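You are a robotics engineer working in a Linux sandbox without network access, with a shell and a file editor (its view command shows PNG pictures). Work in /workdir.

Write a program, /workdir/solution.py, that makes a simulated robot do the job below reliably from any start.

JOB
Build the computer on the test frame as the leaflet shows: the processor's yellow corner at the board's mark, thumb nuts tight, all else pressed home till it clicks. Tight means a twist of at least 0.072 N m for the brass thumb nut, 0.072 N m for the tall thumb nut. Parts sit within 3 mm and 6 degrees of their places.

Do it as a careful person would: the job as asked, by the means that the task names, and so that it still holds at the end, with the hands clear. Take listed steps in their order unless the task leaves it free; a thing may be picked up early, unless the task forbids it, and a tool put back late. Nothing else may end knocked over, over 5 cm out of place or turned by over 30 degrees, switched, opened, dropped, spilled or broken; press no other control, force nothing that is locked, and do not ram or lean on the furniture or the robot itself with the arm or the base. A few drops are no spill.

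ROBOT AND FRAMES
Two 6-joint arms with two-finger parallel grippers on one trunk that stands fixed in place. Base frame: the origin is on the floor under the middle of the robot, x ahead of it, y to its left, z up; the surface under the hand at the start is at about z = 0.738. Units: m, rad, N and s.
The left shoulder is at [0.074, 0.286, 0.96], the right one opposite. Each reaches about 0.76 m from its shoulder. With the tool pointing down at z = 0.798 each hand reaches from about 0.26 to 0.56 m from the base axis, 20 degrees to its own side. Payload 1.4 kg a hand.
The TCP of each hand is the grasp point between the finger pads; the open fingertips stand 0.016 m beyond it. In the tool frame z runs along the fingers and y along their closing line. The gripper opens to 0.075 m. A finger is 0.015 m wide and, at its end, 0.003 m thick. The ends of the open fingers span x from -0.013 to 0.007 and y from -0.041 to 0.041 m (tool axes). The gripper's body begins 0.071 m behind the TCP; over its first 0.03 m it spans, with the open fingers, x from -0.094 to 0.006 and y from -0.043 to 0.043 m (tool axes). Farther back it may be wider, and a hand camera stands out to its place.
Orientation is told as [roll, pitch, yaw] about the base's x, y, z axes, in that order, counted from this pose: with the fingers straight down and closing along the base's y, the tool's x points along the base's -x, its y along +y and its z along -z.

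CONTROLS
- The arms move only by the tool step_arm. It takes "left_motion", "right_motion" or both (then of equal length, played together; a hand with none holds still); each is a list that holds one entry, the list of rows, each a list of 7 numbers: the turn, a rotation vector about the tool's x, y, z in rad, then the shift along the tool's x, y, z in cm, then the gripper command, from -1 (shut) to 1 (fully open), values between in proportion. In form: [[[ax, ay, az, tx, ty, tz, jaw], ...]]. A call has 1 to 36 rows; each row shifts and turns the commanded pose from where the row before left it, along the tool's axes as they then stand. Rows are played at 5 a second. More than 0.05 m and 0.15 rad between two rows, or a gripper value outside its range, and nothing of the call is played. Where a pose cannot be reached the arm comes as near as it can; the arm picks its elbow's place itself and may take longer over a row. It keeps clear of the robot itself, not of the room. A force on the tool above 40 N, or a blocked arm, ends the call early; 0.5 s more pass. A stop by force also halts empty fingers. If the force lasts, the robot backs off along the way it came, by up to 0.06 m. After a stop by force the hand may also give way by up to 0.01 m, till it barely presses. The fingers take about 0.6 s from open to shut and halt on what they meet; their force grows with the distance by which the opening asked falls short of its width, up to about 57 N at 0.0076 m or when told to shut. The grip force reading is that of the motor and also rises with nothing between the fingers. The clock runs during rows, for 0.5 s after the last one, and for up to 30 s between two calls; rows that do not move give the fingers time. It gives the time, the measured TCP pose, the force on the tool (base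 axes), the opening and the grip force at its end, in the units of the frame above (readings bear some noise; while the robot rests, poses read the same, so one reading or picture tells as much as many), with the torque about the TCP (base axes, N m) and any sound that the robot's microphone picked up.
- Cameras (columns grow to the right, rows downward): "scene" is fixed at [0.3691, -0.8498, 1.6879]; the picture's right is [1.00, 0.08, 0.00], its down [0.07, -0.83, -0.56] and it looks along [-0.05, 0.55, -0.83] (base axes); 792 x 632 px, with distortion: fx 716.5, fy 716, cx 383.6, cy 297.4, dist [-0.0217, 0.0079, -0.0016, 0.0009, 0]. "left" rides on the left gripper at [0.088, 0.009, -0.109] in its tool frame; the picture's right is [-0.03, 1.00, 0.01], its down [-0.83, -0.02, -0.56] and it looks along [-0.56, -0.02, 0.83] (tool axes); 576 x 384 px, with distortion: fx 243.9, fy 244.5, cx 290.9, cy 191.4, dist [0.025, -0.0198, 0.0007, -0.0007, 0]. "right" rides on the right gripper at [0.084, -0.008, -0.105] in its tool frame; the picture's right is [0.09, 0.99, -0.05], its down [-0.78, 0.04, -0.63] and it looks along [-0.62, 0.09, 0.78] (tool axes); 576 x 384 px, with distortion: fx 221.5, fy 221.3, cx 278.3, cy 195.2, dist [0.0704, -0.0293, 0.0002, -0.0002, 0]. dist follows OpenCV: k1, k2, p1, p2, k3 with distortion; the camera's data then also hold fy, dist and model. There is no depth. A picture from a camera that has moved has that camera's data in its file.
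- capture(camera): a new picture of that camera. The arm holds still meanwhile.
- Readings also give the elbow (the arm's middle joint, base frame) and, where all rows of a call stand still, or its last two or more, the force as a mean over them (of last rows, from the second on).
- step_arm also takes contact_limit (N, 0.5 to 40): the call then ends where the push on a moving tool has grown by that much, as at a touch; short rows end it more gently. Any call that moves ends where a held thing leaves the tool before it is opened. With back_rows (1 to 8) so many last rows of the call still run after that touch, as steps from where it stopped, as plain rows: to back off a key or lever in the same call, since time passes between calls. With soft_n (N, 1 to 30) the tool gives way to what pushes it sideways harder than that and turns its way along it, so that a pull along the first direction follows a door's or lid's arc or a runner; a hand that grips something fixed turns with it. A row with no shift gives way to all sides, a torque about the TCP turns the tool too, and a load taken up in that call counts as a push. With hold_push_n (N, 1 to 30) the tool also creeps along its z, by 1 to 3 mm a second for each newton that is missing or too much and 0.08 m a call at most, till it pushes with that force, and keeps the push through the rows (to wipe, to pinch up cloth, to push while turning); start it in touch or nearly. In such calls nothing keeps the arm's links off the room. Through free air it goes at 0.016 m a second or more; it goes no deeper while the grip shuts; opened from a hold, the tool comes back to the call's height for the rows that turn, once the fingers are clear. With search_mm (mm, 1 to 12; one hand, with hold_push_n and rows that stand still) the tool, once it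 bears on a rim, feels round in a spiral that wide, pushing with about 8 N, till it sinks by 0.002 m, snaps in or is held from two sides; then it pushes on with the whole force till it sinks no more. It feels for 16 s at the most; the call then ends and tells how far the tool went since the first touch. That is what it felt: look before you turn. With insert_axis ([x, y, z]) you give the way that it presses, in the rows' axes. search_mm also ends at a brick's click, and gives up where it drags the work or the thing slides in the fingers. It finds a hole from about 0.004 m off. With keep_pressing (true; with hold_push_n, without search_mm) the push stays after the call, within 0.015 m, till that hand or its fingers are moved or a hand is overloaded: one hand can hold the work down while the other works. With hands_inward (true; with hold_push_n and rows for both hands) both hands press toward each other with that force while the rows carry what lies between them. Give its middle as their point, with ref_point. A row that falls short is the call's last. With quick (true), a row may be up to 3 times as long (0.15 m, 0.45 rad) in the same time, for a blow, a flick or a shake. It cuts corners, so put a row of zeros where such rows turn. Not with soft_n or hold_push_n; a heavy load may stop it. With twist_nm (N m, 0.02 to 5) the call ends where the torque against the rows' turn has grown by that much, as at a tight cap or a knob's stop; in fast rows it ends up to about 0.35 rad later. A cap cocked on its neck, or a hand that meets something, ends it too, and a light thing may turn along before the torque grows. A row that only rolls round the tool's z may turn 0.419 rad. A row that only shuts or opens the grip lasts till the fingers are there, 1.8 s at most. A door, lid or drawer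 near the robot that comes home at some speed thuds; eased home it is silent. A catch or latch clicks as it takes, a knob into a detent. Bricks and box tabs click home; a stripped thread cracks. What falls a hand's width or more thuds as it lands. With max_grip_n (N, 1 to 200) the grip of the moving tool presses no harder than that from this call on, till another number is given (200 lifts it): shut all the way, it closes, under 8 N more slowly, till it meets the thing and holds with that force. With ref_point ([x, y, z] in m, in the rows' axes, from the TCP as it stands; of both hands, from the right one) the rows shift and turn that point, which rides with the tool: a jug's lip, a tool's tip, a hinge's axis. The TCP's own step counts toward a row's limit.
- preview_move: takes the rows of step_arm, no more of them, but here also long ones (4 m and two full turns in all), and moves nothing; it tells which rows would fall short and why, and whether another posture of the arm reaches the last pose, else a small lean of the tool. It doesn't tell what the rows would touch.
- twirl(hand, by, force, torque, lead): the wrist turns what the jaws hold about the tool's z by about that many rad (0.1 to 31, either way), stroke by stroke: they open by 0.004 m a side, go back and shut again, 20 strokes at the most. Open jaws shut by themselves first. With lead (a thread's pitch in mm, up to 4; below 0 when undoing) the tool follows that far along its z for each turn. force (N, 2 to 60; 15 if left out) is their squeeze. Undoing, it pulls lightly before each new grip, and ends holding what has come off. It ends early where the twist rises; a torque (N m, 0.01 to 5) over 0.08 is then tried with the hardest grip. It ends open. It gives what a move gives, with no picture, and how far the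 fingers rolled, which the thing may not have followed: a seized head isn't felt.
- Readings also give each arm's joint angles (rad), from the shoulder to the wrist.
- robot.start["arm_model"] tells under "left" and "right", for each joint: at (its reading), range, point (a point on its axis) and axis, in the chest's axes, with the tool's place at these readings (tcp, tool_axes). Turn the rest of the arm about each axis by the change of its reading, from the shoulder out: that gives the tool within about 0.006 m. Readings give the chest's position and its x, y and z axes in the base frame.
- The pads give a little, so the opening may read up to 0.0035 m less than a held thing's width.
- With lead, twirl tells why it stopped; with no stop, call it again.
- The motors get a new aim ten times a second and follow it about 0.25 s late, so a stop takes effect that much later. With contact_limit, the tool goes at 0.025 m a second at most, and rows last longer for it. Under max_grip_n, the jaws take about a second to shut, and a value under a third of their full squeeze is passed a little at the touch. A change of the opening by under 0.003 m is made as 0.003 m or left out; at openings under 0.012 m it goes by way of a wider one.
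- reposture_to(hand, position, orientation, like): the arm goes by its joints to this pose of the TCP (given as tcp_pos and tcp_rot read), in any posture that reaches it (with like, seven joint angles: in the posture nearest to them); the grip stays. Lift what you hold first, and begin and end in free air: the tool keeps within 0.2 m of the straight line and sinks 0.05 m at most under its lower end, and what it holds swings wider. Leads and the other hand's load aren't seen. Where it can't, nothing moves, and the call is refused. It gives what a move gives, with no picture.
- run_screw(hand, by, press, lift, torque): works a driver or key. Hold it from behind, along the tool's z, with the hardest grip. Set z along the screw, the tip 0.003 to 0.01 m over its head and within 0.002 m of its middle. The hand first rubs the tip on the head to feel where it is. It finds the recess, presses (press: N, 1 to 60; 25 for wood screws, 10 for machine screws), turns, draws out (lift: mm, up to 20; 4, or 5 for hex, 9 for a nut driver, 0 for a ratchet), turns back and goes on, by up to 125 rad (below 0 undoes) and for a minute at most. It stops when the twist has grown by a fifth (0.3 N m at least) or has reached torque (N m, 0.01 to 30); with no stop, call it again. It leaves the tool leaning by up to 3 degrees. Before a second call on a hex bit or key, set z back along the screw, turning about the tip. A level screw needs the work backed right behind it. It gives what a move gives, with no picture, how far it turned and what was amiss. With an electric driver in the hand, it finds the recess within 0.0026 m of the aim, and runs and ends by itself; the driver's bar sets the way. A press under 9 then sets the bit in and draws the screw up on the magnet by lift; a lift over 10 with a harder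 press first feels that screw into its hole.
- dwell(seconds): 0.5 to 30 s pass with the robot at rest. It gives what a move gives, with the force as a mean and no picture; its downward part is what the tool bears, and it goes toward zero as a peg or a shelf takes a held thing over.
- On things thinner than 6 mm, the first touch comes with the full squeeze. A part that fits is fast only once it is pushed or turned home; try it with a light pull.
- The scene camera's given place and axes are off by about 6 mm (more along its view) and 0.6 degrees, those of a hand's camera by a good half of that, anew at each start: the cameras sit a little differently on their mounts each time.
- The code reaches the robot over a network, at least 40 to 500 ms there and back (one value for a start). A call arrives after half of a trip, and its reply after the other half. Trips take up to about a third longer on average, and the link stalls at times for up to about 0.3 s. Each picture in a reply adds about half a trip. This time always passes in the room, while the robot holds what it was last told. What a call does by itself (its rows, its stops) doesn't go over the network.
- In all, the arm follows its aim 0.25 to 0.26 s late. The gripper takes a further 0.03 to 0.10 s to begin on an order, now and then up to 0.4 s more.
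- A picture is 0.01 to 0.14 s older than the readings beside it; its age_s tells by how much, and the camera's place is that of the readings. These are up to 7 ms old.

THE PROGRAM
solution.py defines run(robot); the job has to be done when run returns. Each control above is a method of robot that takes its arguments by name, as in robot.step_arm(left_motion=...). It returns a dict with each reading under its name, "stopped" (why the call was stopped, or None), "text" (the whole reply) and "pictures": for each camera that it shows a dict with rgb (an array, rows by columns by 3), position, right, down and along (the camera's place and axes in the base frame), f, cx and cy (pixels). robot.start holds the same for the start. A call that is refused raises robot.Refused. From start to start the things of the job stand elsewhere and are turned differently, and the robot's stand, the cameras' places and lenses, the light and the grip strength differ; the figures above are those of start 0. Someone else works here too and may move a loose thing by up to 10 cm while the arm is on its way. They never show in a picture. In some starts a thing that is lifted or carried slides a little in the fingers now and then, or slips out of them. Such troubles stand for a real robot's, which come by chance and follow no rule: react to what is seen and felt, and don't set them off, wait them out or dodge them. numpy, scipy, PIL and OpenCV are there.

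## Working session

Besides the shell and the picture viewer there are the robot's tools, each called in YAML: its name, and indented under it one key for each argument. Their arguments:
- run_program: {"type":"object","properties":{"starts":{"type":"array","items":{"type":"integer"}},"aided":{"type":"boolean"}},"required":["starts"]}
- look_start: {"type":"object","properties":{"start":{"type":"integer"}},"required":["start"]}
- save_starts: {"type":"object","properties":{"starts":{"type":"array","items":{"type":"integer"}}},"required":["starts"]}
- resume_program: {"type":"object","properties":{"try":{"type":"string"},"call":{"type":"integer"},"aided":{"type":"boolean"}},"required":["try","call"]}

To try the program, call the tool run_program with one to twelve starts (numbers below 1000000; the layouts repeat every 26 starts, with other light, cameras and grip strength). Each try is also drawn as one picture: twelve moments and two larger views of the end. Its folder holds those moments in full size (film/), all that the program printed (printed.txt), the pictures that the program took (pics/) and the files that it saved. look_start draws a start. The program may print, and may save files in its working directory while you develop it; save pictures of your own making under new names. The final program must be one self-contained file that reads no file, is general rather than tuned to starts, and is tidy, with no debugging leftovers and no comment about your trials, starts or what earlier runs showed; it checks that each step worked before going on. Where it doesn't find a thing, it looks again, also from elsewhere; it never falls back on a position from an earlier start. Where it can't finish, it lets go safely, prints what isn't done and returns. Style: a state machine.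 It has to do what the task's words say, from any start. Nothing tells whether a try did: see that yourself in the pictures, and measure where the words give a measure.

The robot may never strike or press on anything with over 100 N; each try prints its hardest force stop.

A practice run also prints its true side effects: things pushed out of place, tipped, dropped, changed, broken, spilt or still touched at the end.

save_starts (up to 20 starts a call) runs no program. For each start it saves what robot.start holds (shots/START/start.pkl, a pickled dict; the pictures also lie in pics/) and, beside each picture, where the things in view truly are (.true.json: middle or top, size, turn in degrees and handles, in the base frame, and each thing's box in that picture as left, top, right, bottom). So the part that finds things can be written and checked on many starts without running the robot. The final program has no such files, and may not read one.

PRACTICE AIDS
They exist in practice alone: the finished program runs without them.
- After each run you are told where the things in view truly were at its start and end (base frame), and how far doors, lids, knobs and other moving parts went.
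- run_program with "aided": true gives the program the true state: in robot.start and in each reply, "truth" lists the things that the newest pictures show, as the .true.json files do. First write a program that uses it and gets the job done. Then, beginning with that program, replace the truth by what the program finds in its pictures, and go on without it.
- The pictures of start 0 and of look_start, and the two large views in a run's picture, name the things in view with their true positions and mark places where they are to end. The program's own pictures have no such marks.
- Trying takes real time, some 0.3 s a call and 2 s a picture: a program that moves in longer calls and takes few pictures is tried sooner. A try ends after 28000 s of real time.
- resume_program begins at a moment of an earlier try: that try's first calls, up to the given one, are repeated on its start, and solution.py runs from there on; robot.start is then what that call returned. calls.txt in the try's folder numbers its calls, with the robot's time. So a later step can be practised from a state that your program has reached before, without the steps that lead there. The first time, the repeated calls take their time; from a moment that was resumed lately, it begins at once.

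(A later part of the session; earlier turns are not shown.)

```bash
cd /workdir && cat src/k_finding.py src/m_machine.py
```

```text
# ---------------------------------------------------------------------------------------------
# Finding the parts and the free table
# ---------------------------------------------------------------------------------------------

class Sighting:
    """A place in a view that looks like a part of some kind, lying in the pose `rest`. Where the part is expected,
    a good outline counts even if the colours do not show."""

    def __init__(self, world, view, kind, rest, wobble, expected=False):
        self.view, self.rest, self.wobble = view, rest, wobble
        shape, others, eye = kind.shape.scaled(world.size), world.bodies(view), inverse(view.arm.camera().T)
        self.place, step = apply(rest, shape.middle[None])[0], shape.radius / MM / 8 + 1
        self.extent = np.cov(apply(rest, shape.corners).T)
        doubt = play(rest, shift(self.place), (2 + wobble, 2 + wobble, 6), (step, step, 4))
        pixels = step * MM * view.focal[0] / norm((eye @ rest)[:3, 3])
        self.fit = Fit(view, shape, eye @ rest, doubt, others, [reach for reach in (20, 10, 5) if reach < 2.5 * pixels] + [3, 2])
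        self.colour = colour_match(view, shape, self.fit.pose, others) if self.fit.quality > 0.3 else 0
        self.colour = max(self.colour, 0.4) if expected and self.fit.quality > 0.5 else self.colour
        self.aside = norm(np.cross(apply(self.fit.pose, shape.middle[None]), unit(apply(eye, self.place[None]))))[0]
        self.score = self.fit.quality * self.colour * min(self.fit.length / 50, 1) ** 0.5


def spot(world, view, things, strayed):
    """The likeliest sightings of parts of one kind. One that has strayed may lie on another face, or off its holder."""
    kind, open_pixels = things[0].kind, view.uncovered(world.bodies(view, world.of_kind(TRAY, CARRIER)))
    ground = view.wooden(view.features) | (open_pixels > view.uncovered(world.bodies(view)))
    for perch, count in ({kind.perch: kind.usual_rests} | ({0.0: len(kind.rests)} if strayed else {})).items():
        level = world.level + perch * world.size
        poses = likely_poses(view, view.arm.camera().T, kind, world.size, range(count), level, open_pixels, ground)
        for rest in itertools.islice(poses, (len(things) + 1) * count):
            yield Sighting(world, view, kind, rest, kind.wobble)


def strongest_groups(world, sightings):
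    """Yields the sightings that agree on a pose, the best first, and their weight: the likeliest pose of each place."""
    places, extents = np.array([s.place for s in sightings]), np.array([s.extent.ravel() for s in sightings])
    doubts = np.array([np.trace(world.belief.covariance(world.seen_from(s.view, world.belief.certain(s.rest)).J)[3:, 3:])
                       for s in sightings])
    votes = np.array([sighting.score ** 2 for sighting in sightings])
    while votes.any():
        together = norm(places[:, None] - places) < 0.008 + 2 * np.sqrt(doubts[:, None] + doubts)
        alike = together & (norm(extents[:, None] - extents) < 0.5 * norm(extents)) & (abs(places[:, None, 2] - places[:, 2]) < 0.003)
        weights = np.sqrt(alike @ votes) * (votes > 0)
        yield sorted(itertools.compress(sightings, alike[weights.argmax()] * votes), key=lambda one: -one.score), weights.max()
        votes[together[weights.argmax()]] = 0


def adopt(world, thing, group):
    """Take a group of sightings for a thing. Yields views with fits that agree on the thing's axes."""
    thing.attach(world.table, world.table.placed() @ (inverse(world.table.T) @ group[0].rest))
    tilt = thing.wobble = group[0].wobble
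    thing.pose.loosen(thing.play(shift(thing.middle), (tilt, tilt, 20), (60, 60, 0.4 + tilt / 5)))
    thing.evidence[:] = 0
    labels = (thing.lookalikes[:, None] @ thing.kind.turns).reshape(-1, 4, 4)
    for sighting in group:
        view, angles = sighting.view, norm(to_twist(inverse(thing.T) @ sighting.rest @ labels)[:, :3])
        fit = Fit(view, thing.shape, sighting.fit.pose @ labels[angles.argmin()], thing.play(shift(thing.middle), 2, 4),
                  world.bodies(view, [thing]))
        if angles.min() < 0.4 and fit.quality > 0.35:
            yield view, thing, fit


def confirm(world, thing, views):
    """Settle which way round a newly found thing lies. Returns views with fits that bear it out; none if most deny it."""
    for settled in (False, True):
        seen, denials = [], 0
        for view in views:
            doubt, others = thing.play(shift(thing.middle), 1.5, 3), world.bodies(view, [thing])
            fit = Fit(view, thing.shape, inverse(view.arm.camera().T) @ thing.T, doubt, others)
            if fit.length > 15 and fit.quality > 0.4:
                seen.append((view, thing, fit if settled else world.tell_apart(view, thing, fit, doubt, others)))
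            denials += fit.length > 40 and fit.quality < 0.25
    return seen if len(seen) > denials else []


def sightings_of(world, views, things, strayed=False):
    return [sighting for view in views for sighting in spot(world, view, things, strayed) if sighting.score > 0.1]


def whereabouts(world, views, kind):
    """Roughly where pictures most surely show a part of some kind. None if they show none."""
    group, weight = next(strongest_groups(world, sightings_of(world, views, world.of_kind(kind))), ([], 0))
    return group[0].place if weight > 0.2 else None


def discover(world, views, wanted, strayed=False, near=None):
    """Look in pictures for those of some things that are missing. If they have strayed, they may be off their holders."""
    claims = {}
    for kind in dict.fromkeys(thing.kind for thing in wanted if not thing.parent):
        missing = [thing for thing in wanted if thing.kind is kind and not thing.parent]
        sightings = sightings_of(world, views, missing, strayed and kind.perch > 0)
        sightings = [one for one in sightings if near is None or norm(one.place - near) < 0.13]
        claims |= {thing: group for thing, (group, weight) in zip(missing, strongest_groups(world, sightings)) if weight > 0.2}
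    establish(world, views, claims)


def establish(world, views, claims):
    """Give things the poses of their groups of sightings, where the views bear that out. Learn the arms' errors on the way."""
    def measure():
        for view, thing, fit in fits:
            seen = world.seen_from(view, thing.placed())
            fit.resize(thing.shape)
            J, miss, information = world.reading(seen, fit)
            yield J, miss, blunted(information, play(seen.T, np.eye(4), 0.2, 1))

    fits = [fit for thing, group in claims.items() for fit in adopt(world, thing, group)]
    world.belief.adjust(measure)
    fits = []
    for thing in claims:
        thing.weight = norm([one.score for one in claims[thing]])  #DBG
        confirmed = confirm(world, thing, views)
        fits += confirmed
        thing.parent = thing.parent if confirmed else None
    world.belief.P = world.belief.adjust(measure)
    for thing in claims:
        if thing.kind is PROCESSOR and thing.parent and thing.T[2, 3] > world.level + 0.006 and thing.wobble < 1:
            world.of_kind(CARRIER)[0].attach(world.table, thing.placed() @ world.sized((0, 0, -11.2)))
    lodge(world, world.of_kind(TRAY)[0])


def slot_in(tray, module):
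    """Each long slot of the stand takes just one module. One in the outer slot tells which way round the stand is."""
    along, across = module.pose.T[:2, 3]
    module.pose.T = shift((-along, 0, 0)) @ module.pose.T
    module.evidence *= abs(along) < 0.006
    if sum(rider.kind is MEMORY and abs(rider.pose.T[1, 3] - across) < 0.015 for rider in tray.riders()) > 1:
        module.lose()
    elif abs(across) > 0.031:
        tray.relabel(tray.lookalikes[int(across < 0)])
        tray.evidence[1] = -300


def lodge(world, tray):
    """Parts that stand on the slotted stand move with it."""
    for thing in world.of_kind(MEMORY, STICK):
        if tray.found and thing.parent is world.table and angle_from_up(thing.T[:3, 2]) < 0.3:
            if (abs((inverse(tray.T) @ thing.T)[:2, 3]) < tray.shape.high[:2] + 0.008).all():
                thing.attach(tray, covariance=spread((1.5, 0.1, 1), (2, 2, 0.1)), seated=True)
                if thing.kind is MEMORY and abs(thing.pose.T[0, 0]) > 0.98:
                    slot_in(tray, thing)


class Chart:
    """Map of the table top: how far each place is from its edge, and from anything large that is not a part."""

    CELL, CORNER, SHAPE = 0.01, np.array([-0.2, -1.1]), (160, 220)

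    def __init__(self, world, views):
        places = np.argwhere(np.ones(self.SHAPE)) * self.CELL + self.CORNER
        looks, votes = np.zeros((2, *self.SHAPE))
        for view in views:
            seen = apply(inverse(view.arm.camera().T), np.c_[places, np.full(len(places), world.level)])
            cells = view.cells(view.project(seen).reshape(*self.SHAPE, 2))
            shown = view.uncovered(world.bodies(view))[cells]
            looks += shown
            votes += shown * view.wooden(view.features[cells])
        wood = np.uint8(votes > 0.3 * looks)
        _, pieces, sizes, _ = cv2.connectedComponentsWithStats(cv2.erode(wood, np.ones((3, 3))))
        largest = np.argwhere(pieces == 1 + sizes[1:, cv2.CC_STAT_AREA].argmax())
        parts = np.transpose(self.cells(np.array([thing.middle for thing in world.known()])))
        top = cv2.fillConvexPoly(np.zeros_like(wood), cv2.convexHull(np.int32(np.vstack([largest, parts])[:, ::-1])), 1)
        strange = cv2.morphologyEx(top * (1 - wood) * (looks > 0), cv2.MORPH_OPEN, cv2.getStructuringElement(cv2.MORPH_ELLIPSE, (7, 7)))
        strange = cv2.dilate(strange, np.ones((5, 5))) * (1 - wood) * (looks > 0)
        self.to_edge, self.to_strange = ((cv2.distanceTransform(mask, cv2.DIST_L2, 5) - 0.5) * self.CELL for mask in (top, 1 - strange))

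    def room(self, points):
        """How far points lie within the part of the top that is known to be bare."""
        return np.minimum(self.to_edge, self.to_strange)[self.cells(points)]

    def cells(self, points):
        whole = np.clip((points[..., :2] - self.CORNER) / self.CELL + 0.5, 0, np.array(self.SHAPE) - 1).astype(int)
        return whole[..., 0], whole[..., 1]


# ---------------------------------------------------------------------------------------------
# Finding a part that has fallen, and may lie on anything and in any way
# ---------------------------------------------------------------------------------------------

@functools.cache
def surface(kind):
    """Points all over the outside of a part, from its middle; their normals; and their materials."""
    shape, points, faces = kind.shape, [], []
    for axes in ORIENTATIONS[:60, :3, :3]:
        eye, rays = -20 * shape.radius * axes[2], np.c_[square_grid(16), np.full(256, 20)] @ axes
        nearness, face = shape.cast(shape.middle + eye, rays)
        met = (nearness > 0) & (shape.material[face] != MATERIAL["shade"])
        points += list(eye + rays[met] / nearness[met, None])
        faces += list(face[met])
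    points, faces, some = np.array(points), np.array(faces), np.random.default_rng(0).permutation(len(faces))[:400]
    return np.float32(points[some]), np.float32(shape.normals[faces[some]]), shape.material[faces[some]]


class Clues:
    """How much better each material of a part explains each pixel of a view than what is known to be there does."""

    def __init__(self, world, view, kind):
        def enlarged(image):
            return cv2.resize(np.float32(image), tuple(map(int, view.size)), interpolation=cv2.INTER_NEAREST)

        def around(mask):
            return enlarged(cv2.dilate(np.uint8(mask), None))

        self.view, self.camera = view, view.arm.camera().T
        points, self.normals, materials = surface(kind)
        self.points, (materials, self.layers) = points * np.float32(world.size), np.unique(materials, return_inverse=True)
        pixels = np.stack(np.meshgrid(*(np.arange(1, size, 3) for size in view.size)), -1)
        body, _, shown, nearness = view.cast(world.bodies(view), pixels)
        rays = view.rays(pixels) @ self.camera[:3, :3].T
        table = np.maximum(rays[..., 2] / (world.level - self.camera[2, 3]), 0.1)
        familiar = enlarged((body >= 0) | (world.chart.room(self.camera[:3, 3] + rays / table[..., None]) > 0.006))
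        familiar *= 1 - around(np.isin(body, range(len(view.hands) + 1)))
        known = np.max([around(shown == one) * view.odds(view.features, one) for one in np.unique(shown)], 0)
        gains = [np.log((view.odds(view.features, one) + 1) / (known + 1.5)) for one in materials]
        self.gains = np.stack([np.clip(gain, -2, 2 * familiar) for gain in gains], -1)
        metals = np.isin(materials, [MATERIAL[name] for name in ("mirror", "steel", "copper")])
        self.gains[..., materials == MATERIAL["mirror"]] = self.gains.max(-1, where=metals, initial=-2, keepdims=True)
        self.depth = (enlarged(1 / np.maximum(nearness, table)) + 0.005) * view.valid
        self.width = kind.shape.radius * view.focal[0] / (self.camera[2, 3] - world.level + 0.04)

    def at(self, image, points, layers):
        """The values of an image at points in the camera's axes; zero where they do not show."""
        rows, columns = self.view.cells(self.view.project(points))
        return image[rows, columns, layers] * (abs(points[..., 2]) < self.depth[rows, columns])

    def for_places(self, places):
        blobs = cv2.GaussianBlur((self.gains * np.bincount(self.layers)).max(-1, initial=0), (0, 0), 0.25 * self.width)
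        return self.at(np.sqrt(blobs)[..., None] - 2, apply(inverse(self.camera), places), 0)

    def for_poses(self, poses, count):
        """How well poses of the part's middle suit the view, judged at some of its points."""
        seen = np.float32(inverse(self.camera) @ poses)
        facing = np.float32(unit(inverse(seen)[..., :3, 3])) @ self.normals[:count].T
        return (self.at(self.gains, apply(seen, self.points[:count]), self.layers[:count]) * np.maximum(facing, 0)).mean(-1)


def nearest_to(clues, place):
    """Those of some clues that show a place best."""
    return sorted((one for one in clues if one.for_places(place[None])[0]), key=lambda one: norm(one.camera[:3, 3] - place))[:7]


def bred_poses(clues, kind, place):
    """A few different poses of a part's middle about a place, bred from random ones to suit the clues; with their scores."""
    poses, random = shift(place) @ ORIENTATIONS.reshape(-1, 10, 4, 4), np.random.default_rng(0)
    for scatter, kept in zip(np.geomspace(0.4, 0.03, 24), np.geomspace(50, 4, 24).astype(int)):
        scores = sum(one.for_poses(poses, 120 if kept > 12 else 400) for one in clues)
        order = np.argsort(-scores.max(1))
        best, scores = poses[order, scores.argmax(1)[order]], scores.max(1)[order]
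        alike = np.einsum("aij,btij->abt", best[:, :3, :3], (best[:, None] @ kind.turns)[..., :3, :3]).max(-1) > 2.85
        keep = np.flatnonzero(~np.tril(alike, -1).any(1))[:kept]
        turns, shifts = random.normal(size=(2, 24, 3)) * np.linspace(0, scatter, 24)[:, None]
< truncated lines 253-371 >
...elf.stick = self.world.of_kind(TRAY, STICK)
        self.seat, self.thing, self.leg, self.arm, self.surveys = self.seats[0], None, None, None, 0

    def step(self, state):
        if self.seat.setbacks > PATIENCE:
            state = State.FINISH
        try:
            return getattr(self, state.value)()
        except Moved as change:
            print(f"{state.value}: {change}")
            self.seat.setbacks += 0.3
            return State.CHOOSE if state is State.SLIDE or self.seat.part else State.PLAN
        except self.mishaps as setback:
            print(f"{state.value}: {setback}")
            self.seat.setbacks += 1
            if state in (State.SLIDE, State.TAKE, State.HAND_OVER, State.INSERT):
                self.thing.failures[self.leg.arm.hand, self.leg.grasp] += 1
            if state is State.INSERT and clicked(self.arm):
                self.seat.part = self.thing
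            return State.RECOVER

    def survey(self):
        """Look over the whole table for all that is missing."""
        world, again = self.world, self.surveys > 0
        views = look_over_table(world, 35 * np.sin(2 * self.surveys))
        self.surveys += 1
        for view in views:
            world.see_fingers(view)
        discover(world, views, world.of_kind(FRAME, BOARD, GUARD, CARD, FAN, STORAGE, SINK), again)
        discover(world, views, [self.tray], near=None if again else whereabouts(world, views, MEMORY))
        world.chart = Chart(world, views)
        close = look_round(world, self.tray.middle, 0.19, 3) if self.tray.found and not again else []
        for kind in (MEMORY, STICK):
            discover(world, close or views, world.of_kind(kind), again)
        for kinds in ([PROCESSOR], NUTS):
            discover(world, views, world.of_kind(*kinds), again)
        world.chart = Chart(world, views + close)
        if not self.thing or self.thing.found and self.thing.kind in (FRAME, BOARD, TRAY):
            return State.CHOOSE
        self.thing.lose()
        best_guess(world, views, self.thing)
        return State.SEARCH

    def choose(self):
        """Take up the next step, with the handiest part that is free for it. The stick stands so loosely on the
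        slotted stand that it is set aside before anything else is pulled out of the stand."""
        def unhandiness(thing):
            if not thing.found:
                return 10 + (thing.hint is None) - 20 * (thing.kind is MEMORY and thing.hint is not None)
            distance = norm(thing.middle - seat.T[:3, 3] * (thing.kind in NUTS))
            return -30 if isinstance(thing.parent, Arm) else distance + min(0.1 * sum(thing.failures.values()), 1)

        if self.seats[-1].done:
            return State.TIDY
        if self.seat.done:
            first, *later = [seat for seat in self.seats if not seat.done]
            alike = [seat for seat in later if seat.kind is first.kind and seat.kind in NUTS and seat.base.found]
            self.seat = min([first, *alike], key=lambda seat: remoteness(seat.T)) if alike else first
        seat = self.seat
        if not seat.base.found:
            self.thing = seat.marks()[0]
            return State.FIND
        if seat.part:
            self.thing = seat.part
            return State.CHECK
        free = [thing for thing in self.world.of_kind(seat.kind) if all(other.part is not thing for other in self.seats)]
        for thing in free if seat.kind in (MEMORY, STICK) and self.tray.found and not seat.setbacks else ():
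            thing.hint = self.tray.T if thing.hint is None else thing.hint
        self.thing = min(free, key=unhandiness)
        if self.thing.parent is self.stick.parent is self.tray or isinstance(self.stick.parent, Arm):
            self.thing = self.stick
        if self.thing.parent is self.world.table and seat.kind in NUTS:
            self.thing.lose()
        return State.PLAN if self.thing.found else State.FIND

    def find(self):
        """Look closely round the place where a part was last seen, for all that is missing there."""
        world, thing, views = self.world, self.thing, []
        for distance in (0.16, 0.23) if thing.hint is not None else ():
            place = thing.last_place()
            views += look_round(world, place, distance + thing.shape.radius, 2, views)
            lost = [one for one in world.things if not one.parent and one.hint is not None and norm(one.hint[:2, 3] - place[:2]) < 0.12]
            for kind in dict.fromkeys(one.kind for one in lost):
                discover(world, views, [one for one in lost if one.kind is kind], strayed=True)
            if thing.found:
                return State.PLAN if thing.kind in NUTS else State.CHOOSE
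        return State.SEARCH

    def search(self):
        """Look for a part that may have fallen in any way: round where it was last seen, then round where it seems to be."""
        world, thing, views = self.world, self.thing, []
        for distance, count, enough in ((0.2, 4, 0.5), (0.14, 3, 0.1)):
            if thing.hint is None:
                break
            views += look_round(world, thing.last_place(), distance + thing.shape.radius, count)
            weight, group = best_guess(world, views, thing)
            trace('guess', *['%.2f' % (f * w) for f, w, _ in sorted(thing.guesses, key=lambda g: -g[0] * g[1])[:6]], thing.last_place()[:2] * 1e3)  #DBG
            if weight > enough:
                establish(world, [one.view for one in group], {thing: group})
            if thing.found:
                return State.PLAN if thing.kind in NUTS else State.CHOOSE
        self.seat.setbacks, thing.hint = self.seat.setbacks + 2.5, None
        return State.SURVEY

    def plan(self):
        """Choose hands and grasps for the part, or else bring the part, what carries it or its seat within reach."""
        world, thing, tray, work = self.world, self.thing, self.tray, self.seat.marks()[0]
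        seat = next(seat for seat in [self.seat, *self.seats] if seat.kind is thing.kind)
        for one in [work, *thing.chain()] if not isinstance(thing.parent, Arm) else ():
            make_sure_of(world, one)
        level_roll(thing)
        seat.way = UPRIGHT
        shunned = [(tray.middle + 0.08 * inward(arm, tray.T), 0.15) for arm in world.arms if seat is not self.seat and tray.found]
        route = Route(world, thing, seat.T, shunned)
        self.leg = route.first_leg()
        if isinstance(thing.parent, Arm):
            if self.leg:
                return self.onward()
            discard(world, thing)
            raise Setback(f"no way leads on with the {thing.kind.name} as it sat in the fingers")
        awkward = not self.leg or thing.kind is MEMORY and route.taking.min() > 2.2
        if awkward and thing.parent is tray and self.can_slide(tray, [(rider, rider.T) for rider in tray.riders()], 4):
            return State.SLIDE
        if thing.kind in NUTS and remoteness(seat.T) > 0.585 and self.can_slide(work, [(thing, seat.T)]):
            return State.SLIDE
        remote = route.taking.min() > (4.5 + 2 * thing.kind.weight if self.leg else 2.5) and remoteness(thing.T) > 0.56
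        if (remote or np.isinf(route.taking.min())) and thing.parent is world.table and not (thing.kind.perch and self.leg):
            self.leg = dragging(world, thing) or self.leg
        if self.leg:
            return State.TAKE if self.leg.grasp else State.DRAG
        if route.taking.min() < np.inf and any(self.can_slide(work, [(thing, seat.T)], leeway) for leeway in (0.75, 4)):
            return State.SLIDE
        self.seat.setbacks += 3
        raise Setback(f"no way brings the {thing.kind.name} to its seat")

    def can_slide(self, carrier, *aims):
        """Make it the next move to slide a thing, if that helps and can be done."""
        leg = sliding(self.world, carrier, *aims)
        if leg:
            self.thing, self.leg = carrier, leg
        return bool(leg)

    def onward(self):
        if self.leg.station is not None:
            return State.SET_DOWN
        return State.HAND_OVER if self.leg.taker else State.INSERT

    def slide(self):
        slide(self.world, self.thing, self.leg)
        self.seat.setbacks += 0.5
        return State.CHOOSE

    def drag(self):
        drag(self.world, self.thing, self.leg)
        self.seat.setbacks += 0.5
        return State.FIND

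    def take(self):
        take(self.world, self.thing, self.leg)
        return self.onward()

    def set_down(self):
        set_down(self.world, self.thing, self.leg.station)
        self.seat.setbacks += 0.5
        return State.PLAN if self.thing.kind is self.seat.kind else State.CHOOSE

    def hand_over(self):
        hand_over(self.world, self.thing, self.leg)
        self.seat.setbacks += 0.5
        return State.PLAN

    def insert(self):
        world, thing, seat = self.world, self.thing, self.seat
        self.arm, seat.way, seat.presses, seat.wound, seat.tight = self.leg.arm, self.leg.way, 0, 0.0, False
        for arm in world.arms:
            arm.heard = ""
        insert(world, thing, seat)
        seat.part = thing
        let_go(world, thing, seat.base)
        return State.CHECK

    def check(self):
        """A part is home when it has clicked or, if it has no catch, is seen to lie flush. A nut is home on two of
        three signs: it bears the twist, it lies flush, it has been given far more turns than its thread has."""
        def within(height):
            return sits(self.world, self.thing, seat, self.arm, height)

        seat, kind = self.seat, self.seat.kind
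        flush, entered, overwound = 1.1 * MM + 0.15 * kind.mouth, 0.6 * kind.mouth, seat.wound > MOST_TURNS
        if kind.clicks and any(map(clicked, self.world.arms)):
            return self.complete()
        if kind in (PROCESSOR, STORAGE, FAN) and not seat.presses:
            return State.PRESS
        if kind.clicks:
            if within(entered + 1.5 * MM):
                return State.PRESS if seat.presses < 3 - kind.handed else self.start_over()
        elif kind in NUTS:
            if seat.tight and overwound or (seat.tight or overwound) and within(flush):
                return self.complete()
            if seat.tight or not overwound and within(entered):
                return State.TIGHTEN
        elif within(flush):
            return self.complete()
        elif kind is PROCESSOR and seat.presses < 3 and within(kind.mouth + 1.5 * MM):
            return State.PRESS
        seat.part = None
        raise Setback(f"the {kind.name} does not sit on its seat")

    def start_over(self):
        """A part that will not be pressed home is taken out again. The guard's two faces are hard to tell apart,
        so after a fall it may well be the wrong way up."""
        print(f"check: the {self.thing.kind.name} does not click")
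        if self.thing.kind is GUARD and self.thing.hint is not None:
            self.thing.relabel(self.world.sized((0, 0, 17)).T @ OVERTURNED)
            self.thing.doubt(1)
        self.seat.part, self.seat.setbacks = None, self.seat.setbacks + 1
        return State.PLAN

    def complete(self):
        """From now on the part moves with what it sits on; but the frame is located by the board, which hides it."""
        thing, seat = self.thing, self.seat
        tilt = 0.6 if thing.kind in (BOARD, SINK) else 0.25
        thing.attach(seat.base, seat.placed(), spread((0.05, 0.05, 0.4), (tilt, tilt, 0.3)), seated=True)
        if thing.kind is BOARD:
            thing.attach(self.world.table)
            seat.base.attach(thing, seated=True)
            thing.home = thing.T if seat.base.home is None else seat.base.home @ inverse(seat.base.pose.T)
        seat.done = True
        return State.CHOOSE

    def press(self):
        thing, seat = self.thing, self.seat
        if not thing.kind.handed:
            thing.attach(seat.base, seat.placed() @ shift(0.3 * thing.kind.mouth * UP), spread(2, (1, 1, 1.5)))
        seat.presses += 1
        self.arm = press_home(self.world, thing, seat)
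        return State.CHECK

    def tighten(self):
        world, thing, seat = self.world, self.thing, self.seat
        stroke = stroke_for(world, thing, seat)
        if not stroke and self.can_slide(seat.marks()[0], [(thing, seat.T)], 4):
            return State.SLIDE
        if not stroke:
            raise Setback(f"no hand can turn the {thing.kind.name}")
        trace('stroke', stroke[0].hand, stroke[1].lean / DEG, np.ptp(stroke[2]) / DEG)  #DBG
        self.arm = stroke[0]
        seat.tight = tighten(world, thing, seat, *stroke)
        return State.CHECK

    def recover(self):
        """Get the hands clear, and see what has become of the work and of the part."""
        world, thing, work = self.world, self.thing, self.seat.marks()[0]
        if thing and thing is self.seat.part and isinstance(thing.parent, Arm):
            let_go(world, thing, self.seat.base)
        withdraw_both(world)
        if not thing:
            return State.SURVEY
        well_held = isinstance(thing.parent, Arm) and holding(thing.parent, thing) and reassess(world, thing)
        if work.found and not shows(world, work, 0.26):
            work.lose()
        if isinstance(thing.parent, Arm):
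            if not (work.found and well_held):
                discard(world, thing)
        elif thing is not work and thing is not self.seat.part:
            if thing.kind in (TRAY, MEMORY, STICK) and self.tray.found and not shows(world, self.tray, 0.22):
                self.tray.lose()
            if thing.found and thing is not self.tray:
                thing.lose()
            if work.found and not thing.found:
                return State.SEARCH if self.tray.found else State.FIND
        return State.CHOOSE

    def tidy(self):
        """Slide back what has been moved from its place."""
        for thing in (self.tray, self.seat.marks()[0]):
            if thing.home is not None and not thing.found:
                self.thing = thing
                return State.FIND
            if thing.home is not None and self.can_slide(thing):
                return State.SLIDE
        return State.FINISH

    def finish(self):
        """Lay down whatever is held, take the hands away, and say what is left undone."""
        world = self.world
        for arm in world.arms:
            try:
                withdraw(world, arm)
                if world.held_by(arm):
                    discard(world, world.held_by(arm))
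                park(world, arm)
            except self.mishaps as setback:
                print(f"finish: {setback}")
        undone = [seat.kind.name for seat in self.seats if not seat.done]
        print("Not fitted: " + ", ".join(undone) if undone else "All parts are fitted.")
        return State.DONE


def run(robot):
    builder, state = Builder(robot), State.SURVEY
    while state is not State.DONE:
        state = builder.step(state)
```

```bash
cd /workdir && sed -n 250,301p src/k_finding.py; sed -n 1,72p src/m_machine.py; sed -n 322,342p src/l_handling.py
```

```text
        alike = np.einsum("aij,btij->abt", best[:, :3, :3], (best[:, None] @ kind.turns)[..., :3, :3]).max(-1) > 2.85
        keep = np.flatnonzero(~np.tril(alike, -1).any(1))[:kept]
        turns, shifts = random.normal(size=(2, 24, 3)) * np.linspace(0, scatter, 24)[:, None]
        poses = best[keep, None] @ pose(Rotation.from_rotvec(turns).as_matrix(), shifts * kind.shape.radius / 2)
    return zip(scores[keep], best[keep])


def fallen_poses(world, clues, kind):
    """The poses of a part that the clues speak for most, a few for each of the likeliest places."""
    step, found = 0.003 + kind.shape.radius / 5, []
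    places = np.mgrid[0.1:0.9:step, -0.8:0.8:step, 0.004:0.09:step].reshape(3, -1).T + world.level * UP
    places = places[world.chart.room(places) > 0]
    votes = sum(one.for_places(places) for one in clues)
    while len(found) < 36 and votes.max() > 0:
        place = places[votes.argmax()]
        votes[norm(places - place) < kind.shape.radius] = 0
        found += bred_poses(nearest_to(clues, place), kind, place)
    chosen = []
    for score, T in sorted(found, key=lambda entry: -entry[0]):
        if score > 0.05 and sum(norm((T - other)[:3, 3]) < 2 * kind.shape.radius for other in chosen) < 4 + 2 * (len(chosen) < 6):
            chosen.append(T)
    return [T @ shift(-kind.shape.middle * world.size) for T in chosen[:14]]


def consensus(world, clues, thing, T, tilt):
    """Sightings of a part in the one pose near T that suits all views best, and their weight. It may tilt by so many degrees."""
    middle = shift(apply(T, thing.shape.middle[None])[0])
    views = [one.view for one in nearest_to(clues, middle[:3, 3])]
    for wobble in (tilt, tilt / 3):
        H, g = np.linalg.inv(play(T, middle, (wobble + 0.01, wobble + 0.01, 10), (10, 10, wobble / 2 + 0.01))), np.zeros(6)
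        for one in (Sighting(world, view, thing.kind, T, wobble) for view in views):
            information = blunted(one.fit.information, play(T, middle, 1.5, 2.5)) * one.score
            H, g = H + information, g + information @ to_twist(inverse(T) @ one.view.arm.camera().T @ one.fit.pose)
        T = T @ from_twist(np.linalg.solve(H, g))
    group = sorted((Sighting(world, view, thing.kind, T, 0, expected=True) for view in views), key=lambda one: -one.score)
    for one in group:
        one.wobble = min(tilt, 6)
    return sum(one.score * one.fit.quality / (1 + (one.aside / 0.004) ** 2) - 0.04 * min(one.fit.length / 50, 1) for one in group), group


def best_guess(world, views, thing):
    """The weight of the likeliest group of sightings of a part that has strayed, and that group, which gives its hint.
    Lying flat on the table counts for more."""
    clues, kind = [Clues(world, view, thing.kind) for view in views], thing.kind
    resting = sorted(sightings_of(world, views, [thing], True), key=lambda one: -one.score)[:6]
    guesses = [(1.2 + 0.05 * one.rest[2, 2], one.rest, kind.wobble) for one in resting]
    guesses += [(1, T, 10) for T in [*fallen_poses(world, clues, kind), thing.hint] if T is not None]
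    results = [(favour, *consensus(world, clues, thing, T, tilt)) for favour, T, tilt in guesses]
    thing.guesses = results  #DBG
    weight, group = max(((favour * weight, group) for favour, weight, group in results if group), key=lambda one: one[0], default=(0, []))
    thing.hint = group[0].rest if weight > 0.01 else thing.hint
    return weight, group


# ---------------------------------------------------------------------------------------------
# The job, as a state machine
# ---------------------------------------------------------------------------------------------

# The leaflet's steps: the part, what it goes on, and where (mm at full size).
STEPS = [(BOARD, FRAME, (0, 0, 25.2)),
         *[(BRASS_NUT, FRAME, (x, y, 26.8)) for x, y in STUDS],
         (PROCESSOR, BOARD, (-5, 12, 4.5)),
         (STORAGE, BOARD, (68.5, 16, 1.8)),
         (SINK, BOARD, (-5, 12, 8.9)),
         *[(TALL_NUT, BOARD, (x, y, 15.4)) for x, y in POSTS],
         (FAN, SINK, (0, 0, 30.3)),
         (GUARD, FAN, (0, 0, 9.6)),
         (MEMORY, BOARD, (0, -36, 2.6)),
         (MEMORY, BOARD, (0, -60, 2.6)),
         (STICK, BOARD, (0, -78, 2.5)),
         (CARD, BOARD, (-73, 2, 1.8))]

# Hand poses for the first look round: bearing outward from the shoulder, distance, lean, side tilt and roll.
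SURVEY = [(80, 0.24, -10, 0, 20), (55, 0.24, -10, 0, 0), (38, 0.40, 8, 0, -20), (20, 0.28, -8, 0, -100), (15, 0.32, -8, -12, -30),
          (15, 0.25, 12, 0, 0), (10, 0.40, 12, 10, 20), (15, 0.41, 12, 0, 100), (-20, 0.28, -8, 0, 100), (-20, 0.25, -10, 12, 25),
          (-15, 0.32, 12, 0, -100), (-15, 0.41, 0, 0, -100), (-15, 0.40, 10, -10, -20), (-42, 0.40, 8, 0, 15), (-45, 0.33, -5, 0, 0)]
PATIENCE = 20  # setbacks in one step, after which the job is given up


def look_over_table(world, swerve):
    """Pictures of the whole table. swerve (degrees) varies the places from which they are taken."""
    views = []
    for arm in world.arms:
        park(world, world.other(arm))
        arm.jaws, outward = 0.06, np.sign(SHOULDER[arm.hand][1])
        for bearing, distance, lean, side, roll in SURVEY:
            T = (shift(SHOULDER[arm.hand]) @ turn(2, outward * (bearing + swerve / 3) * DEG) @ shift((distance, 0, -0.01))
                 @ turn(1, -lean * DEG) @ turn(0, side * DEG) @ turn(2, np.clip(roll + swerve, -100, 100) * DEG) @ DOWN)
            if Clutter.around(world, arm).gap(T, load_balls(world, arm)) > 0.02:
                travel(world, arm, T)
                views.append(world.look(arm))
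    return views


class State(enum.Enum):
    SURVEY = "survey"
    CHOOSE = "choose"
    FIND = "find"
    SEARCH = "search"
    PLAN = "plan"
    SLIDE = "slide"
    DRAG = "drag"
    TAKE = "take"
    SET_DOWN = "set_down"
    HAND_OVER = "hand_over"
    INSERT = "insert"
    CHECK = "check"
    PRESS = "press"
    TIGHTEN = "tighten"
    RECOVER = "recover"
    TIDY = "tidy"
    FINISH = "finish"
    DONE = "done"


class Builder:
    """Each state is a method that does its work and returns the next state."""

    def __init__(self, robot):
        self.world, self.mishaps = World(robot, KIT), (Setback, robot.Refused, ValueError)
        self.seats = [Seat(self.world, *step) for step in STEPS]
        self.tray, self.stick = self.world.of_kind(TRAY, STICK)
        self.seat, self.thing, self.leg, self.arm, self.surveys = self.seats[0], None, None, None, 0

    """Bring a held part to a pose."""
    arm, hand = thing.parent, T @ inverse(thing.pose.T)
    if arm.room(hand) < 0.008:
        raise Moved(f"the {thing.kind.name} cannot be brought there as it sits in the fingers")
    go(world, arm, hand)


def set_down(world, thing, station):
    arm = thing.parent
    carry(world, thing, raised(station, 0.022))
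    inspect(world, arm, *landmarks(world, thing.middle, thing), thing)
    hand = station @ inverse(thing.pose.T)
    arm.line(raised(hand, 0.005), 0.008)
    arm.settle(raised(hand, 0.005), 1.5, 3, 2)
    arm.line(raised(hand, -0.001), 0.002, free=False)
    push(thing, station, 2.5)
    let_go(world, thing, world.table)
    if not inspect(world, arm, thing):
        raise Setback(f"the {thing.kind.name} did not stay where it was set down")
```

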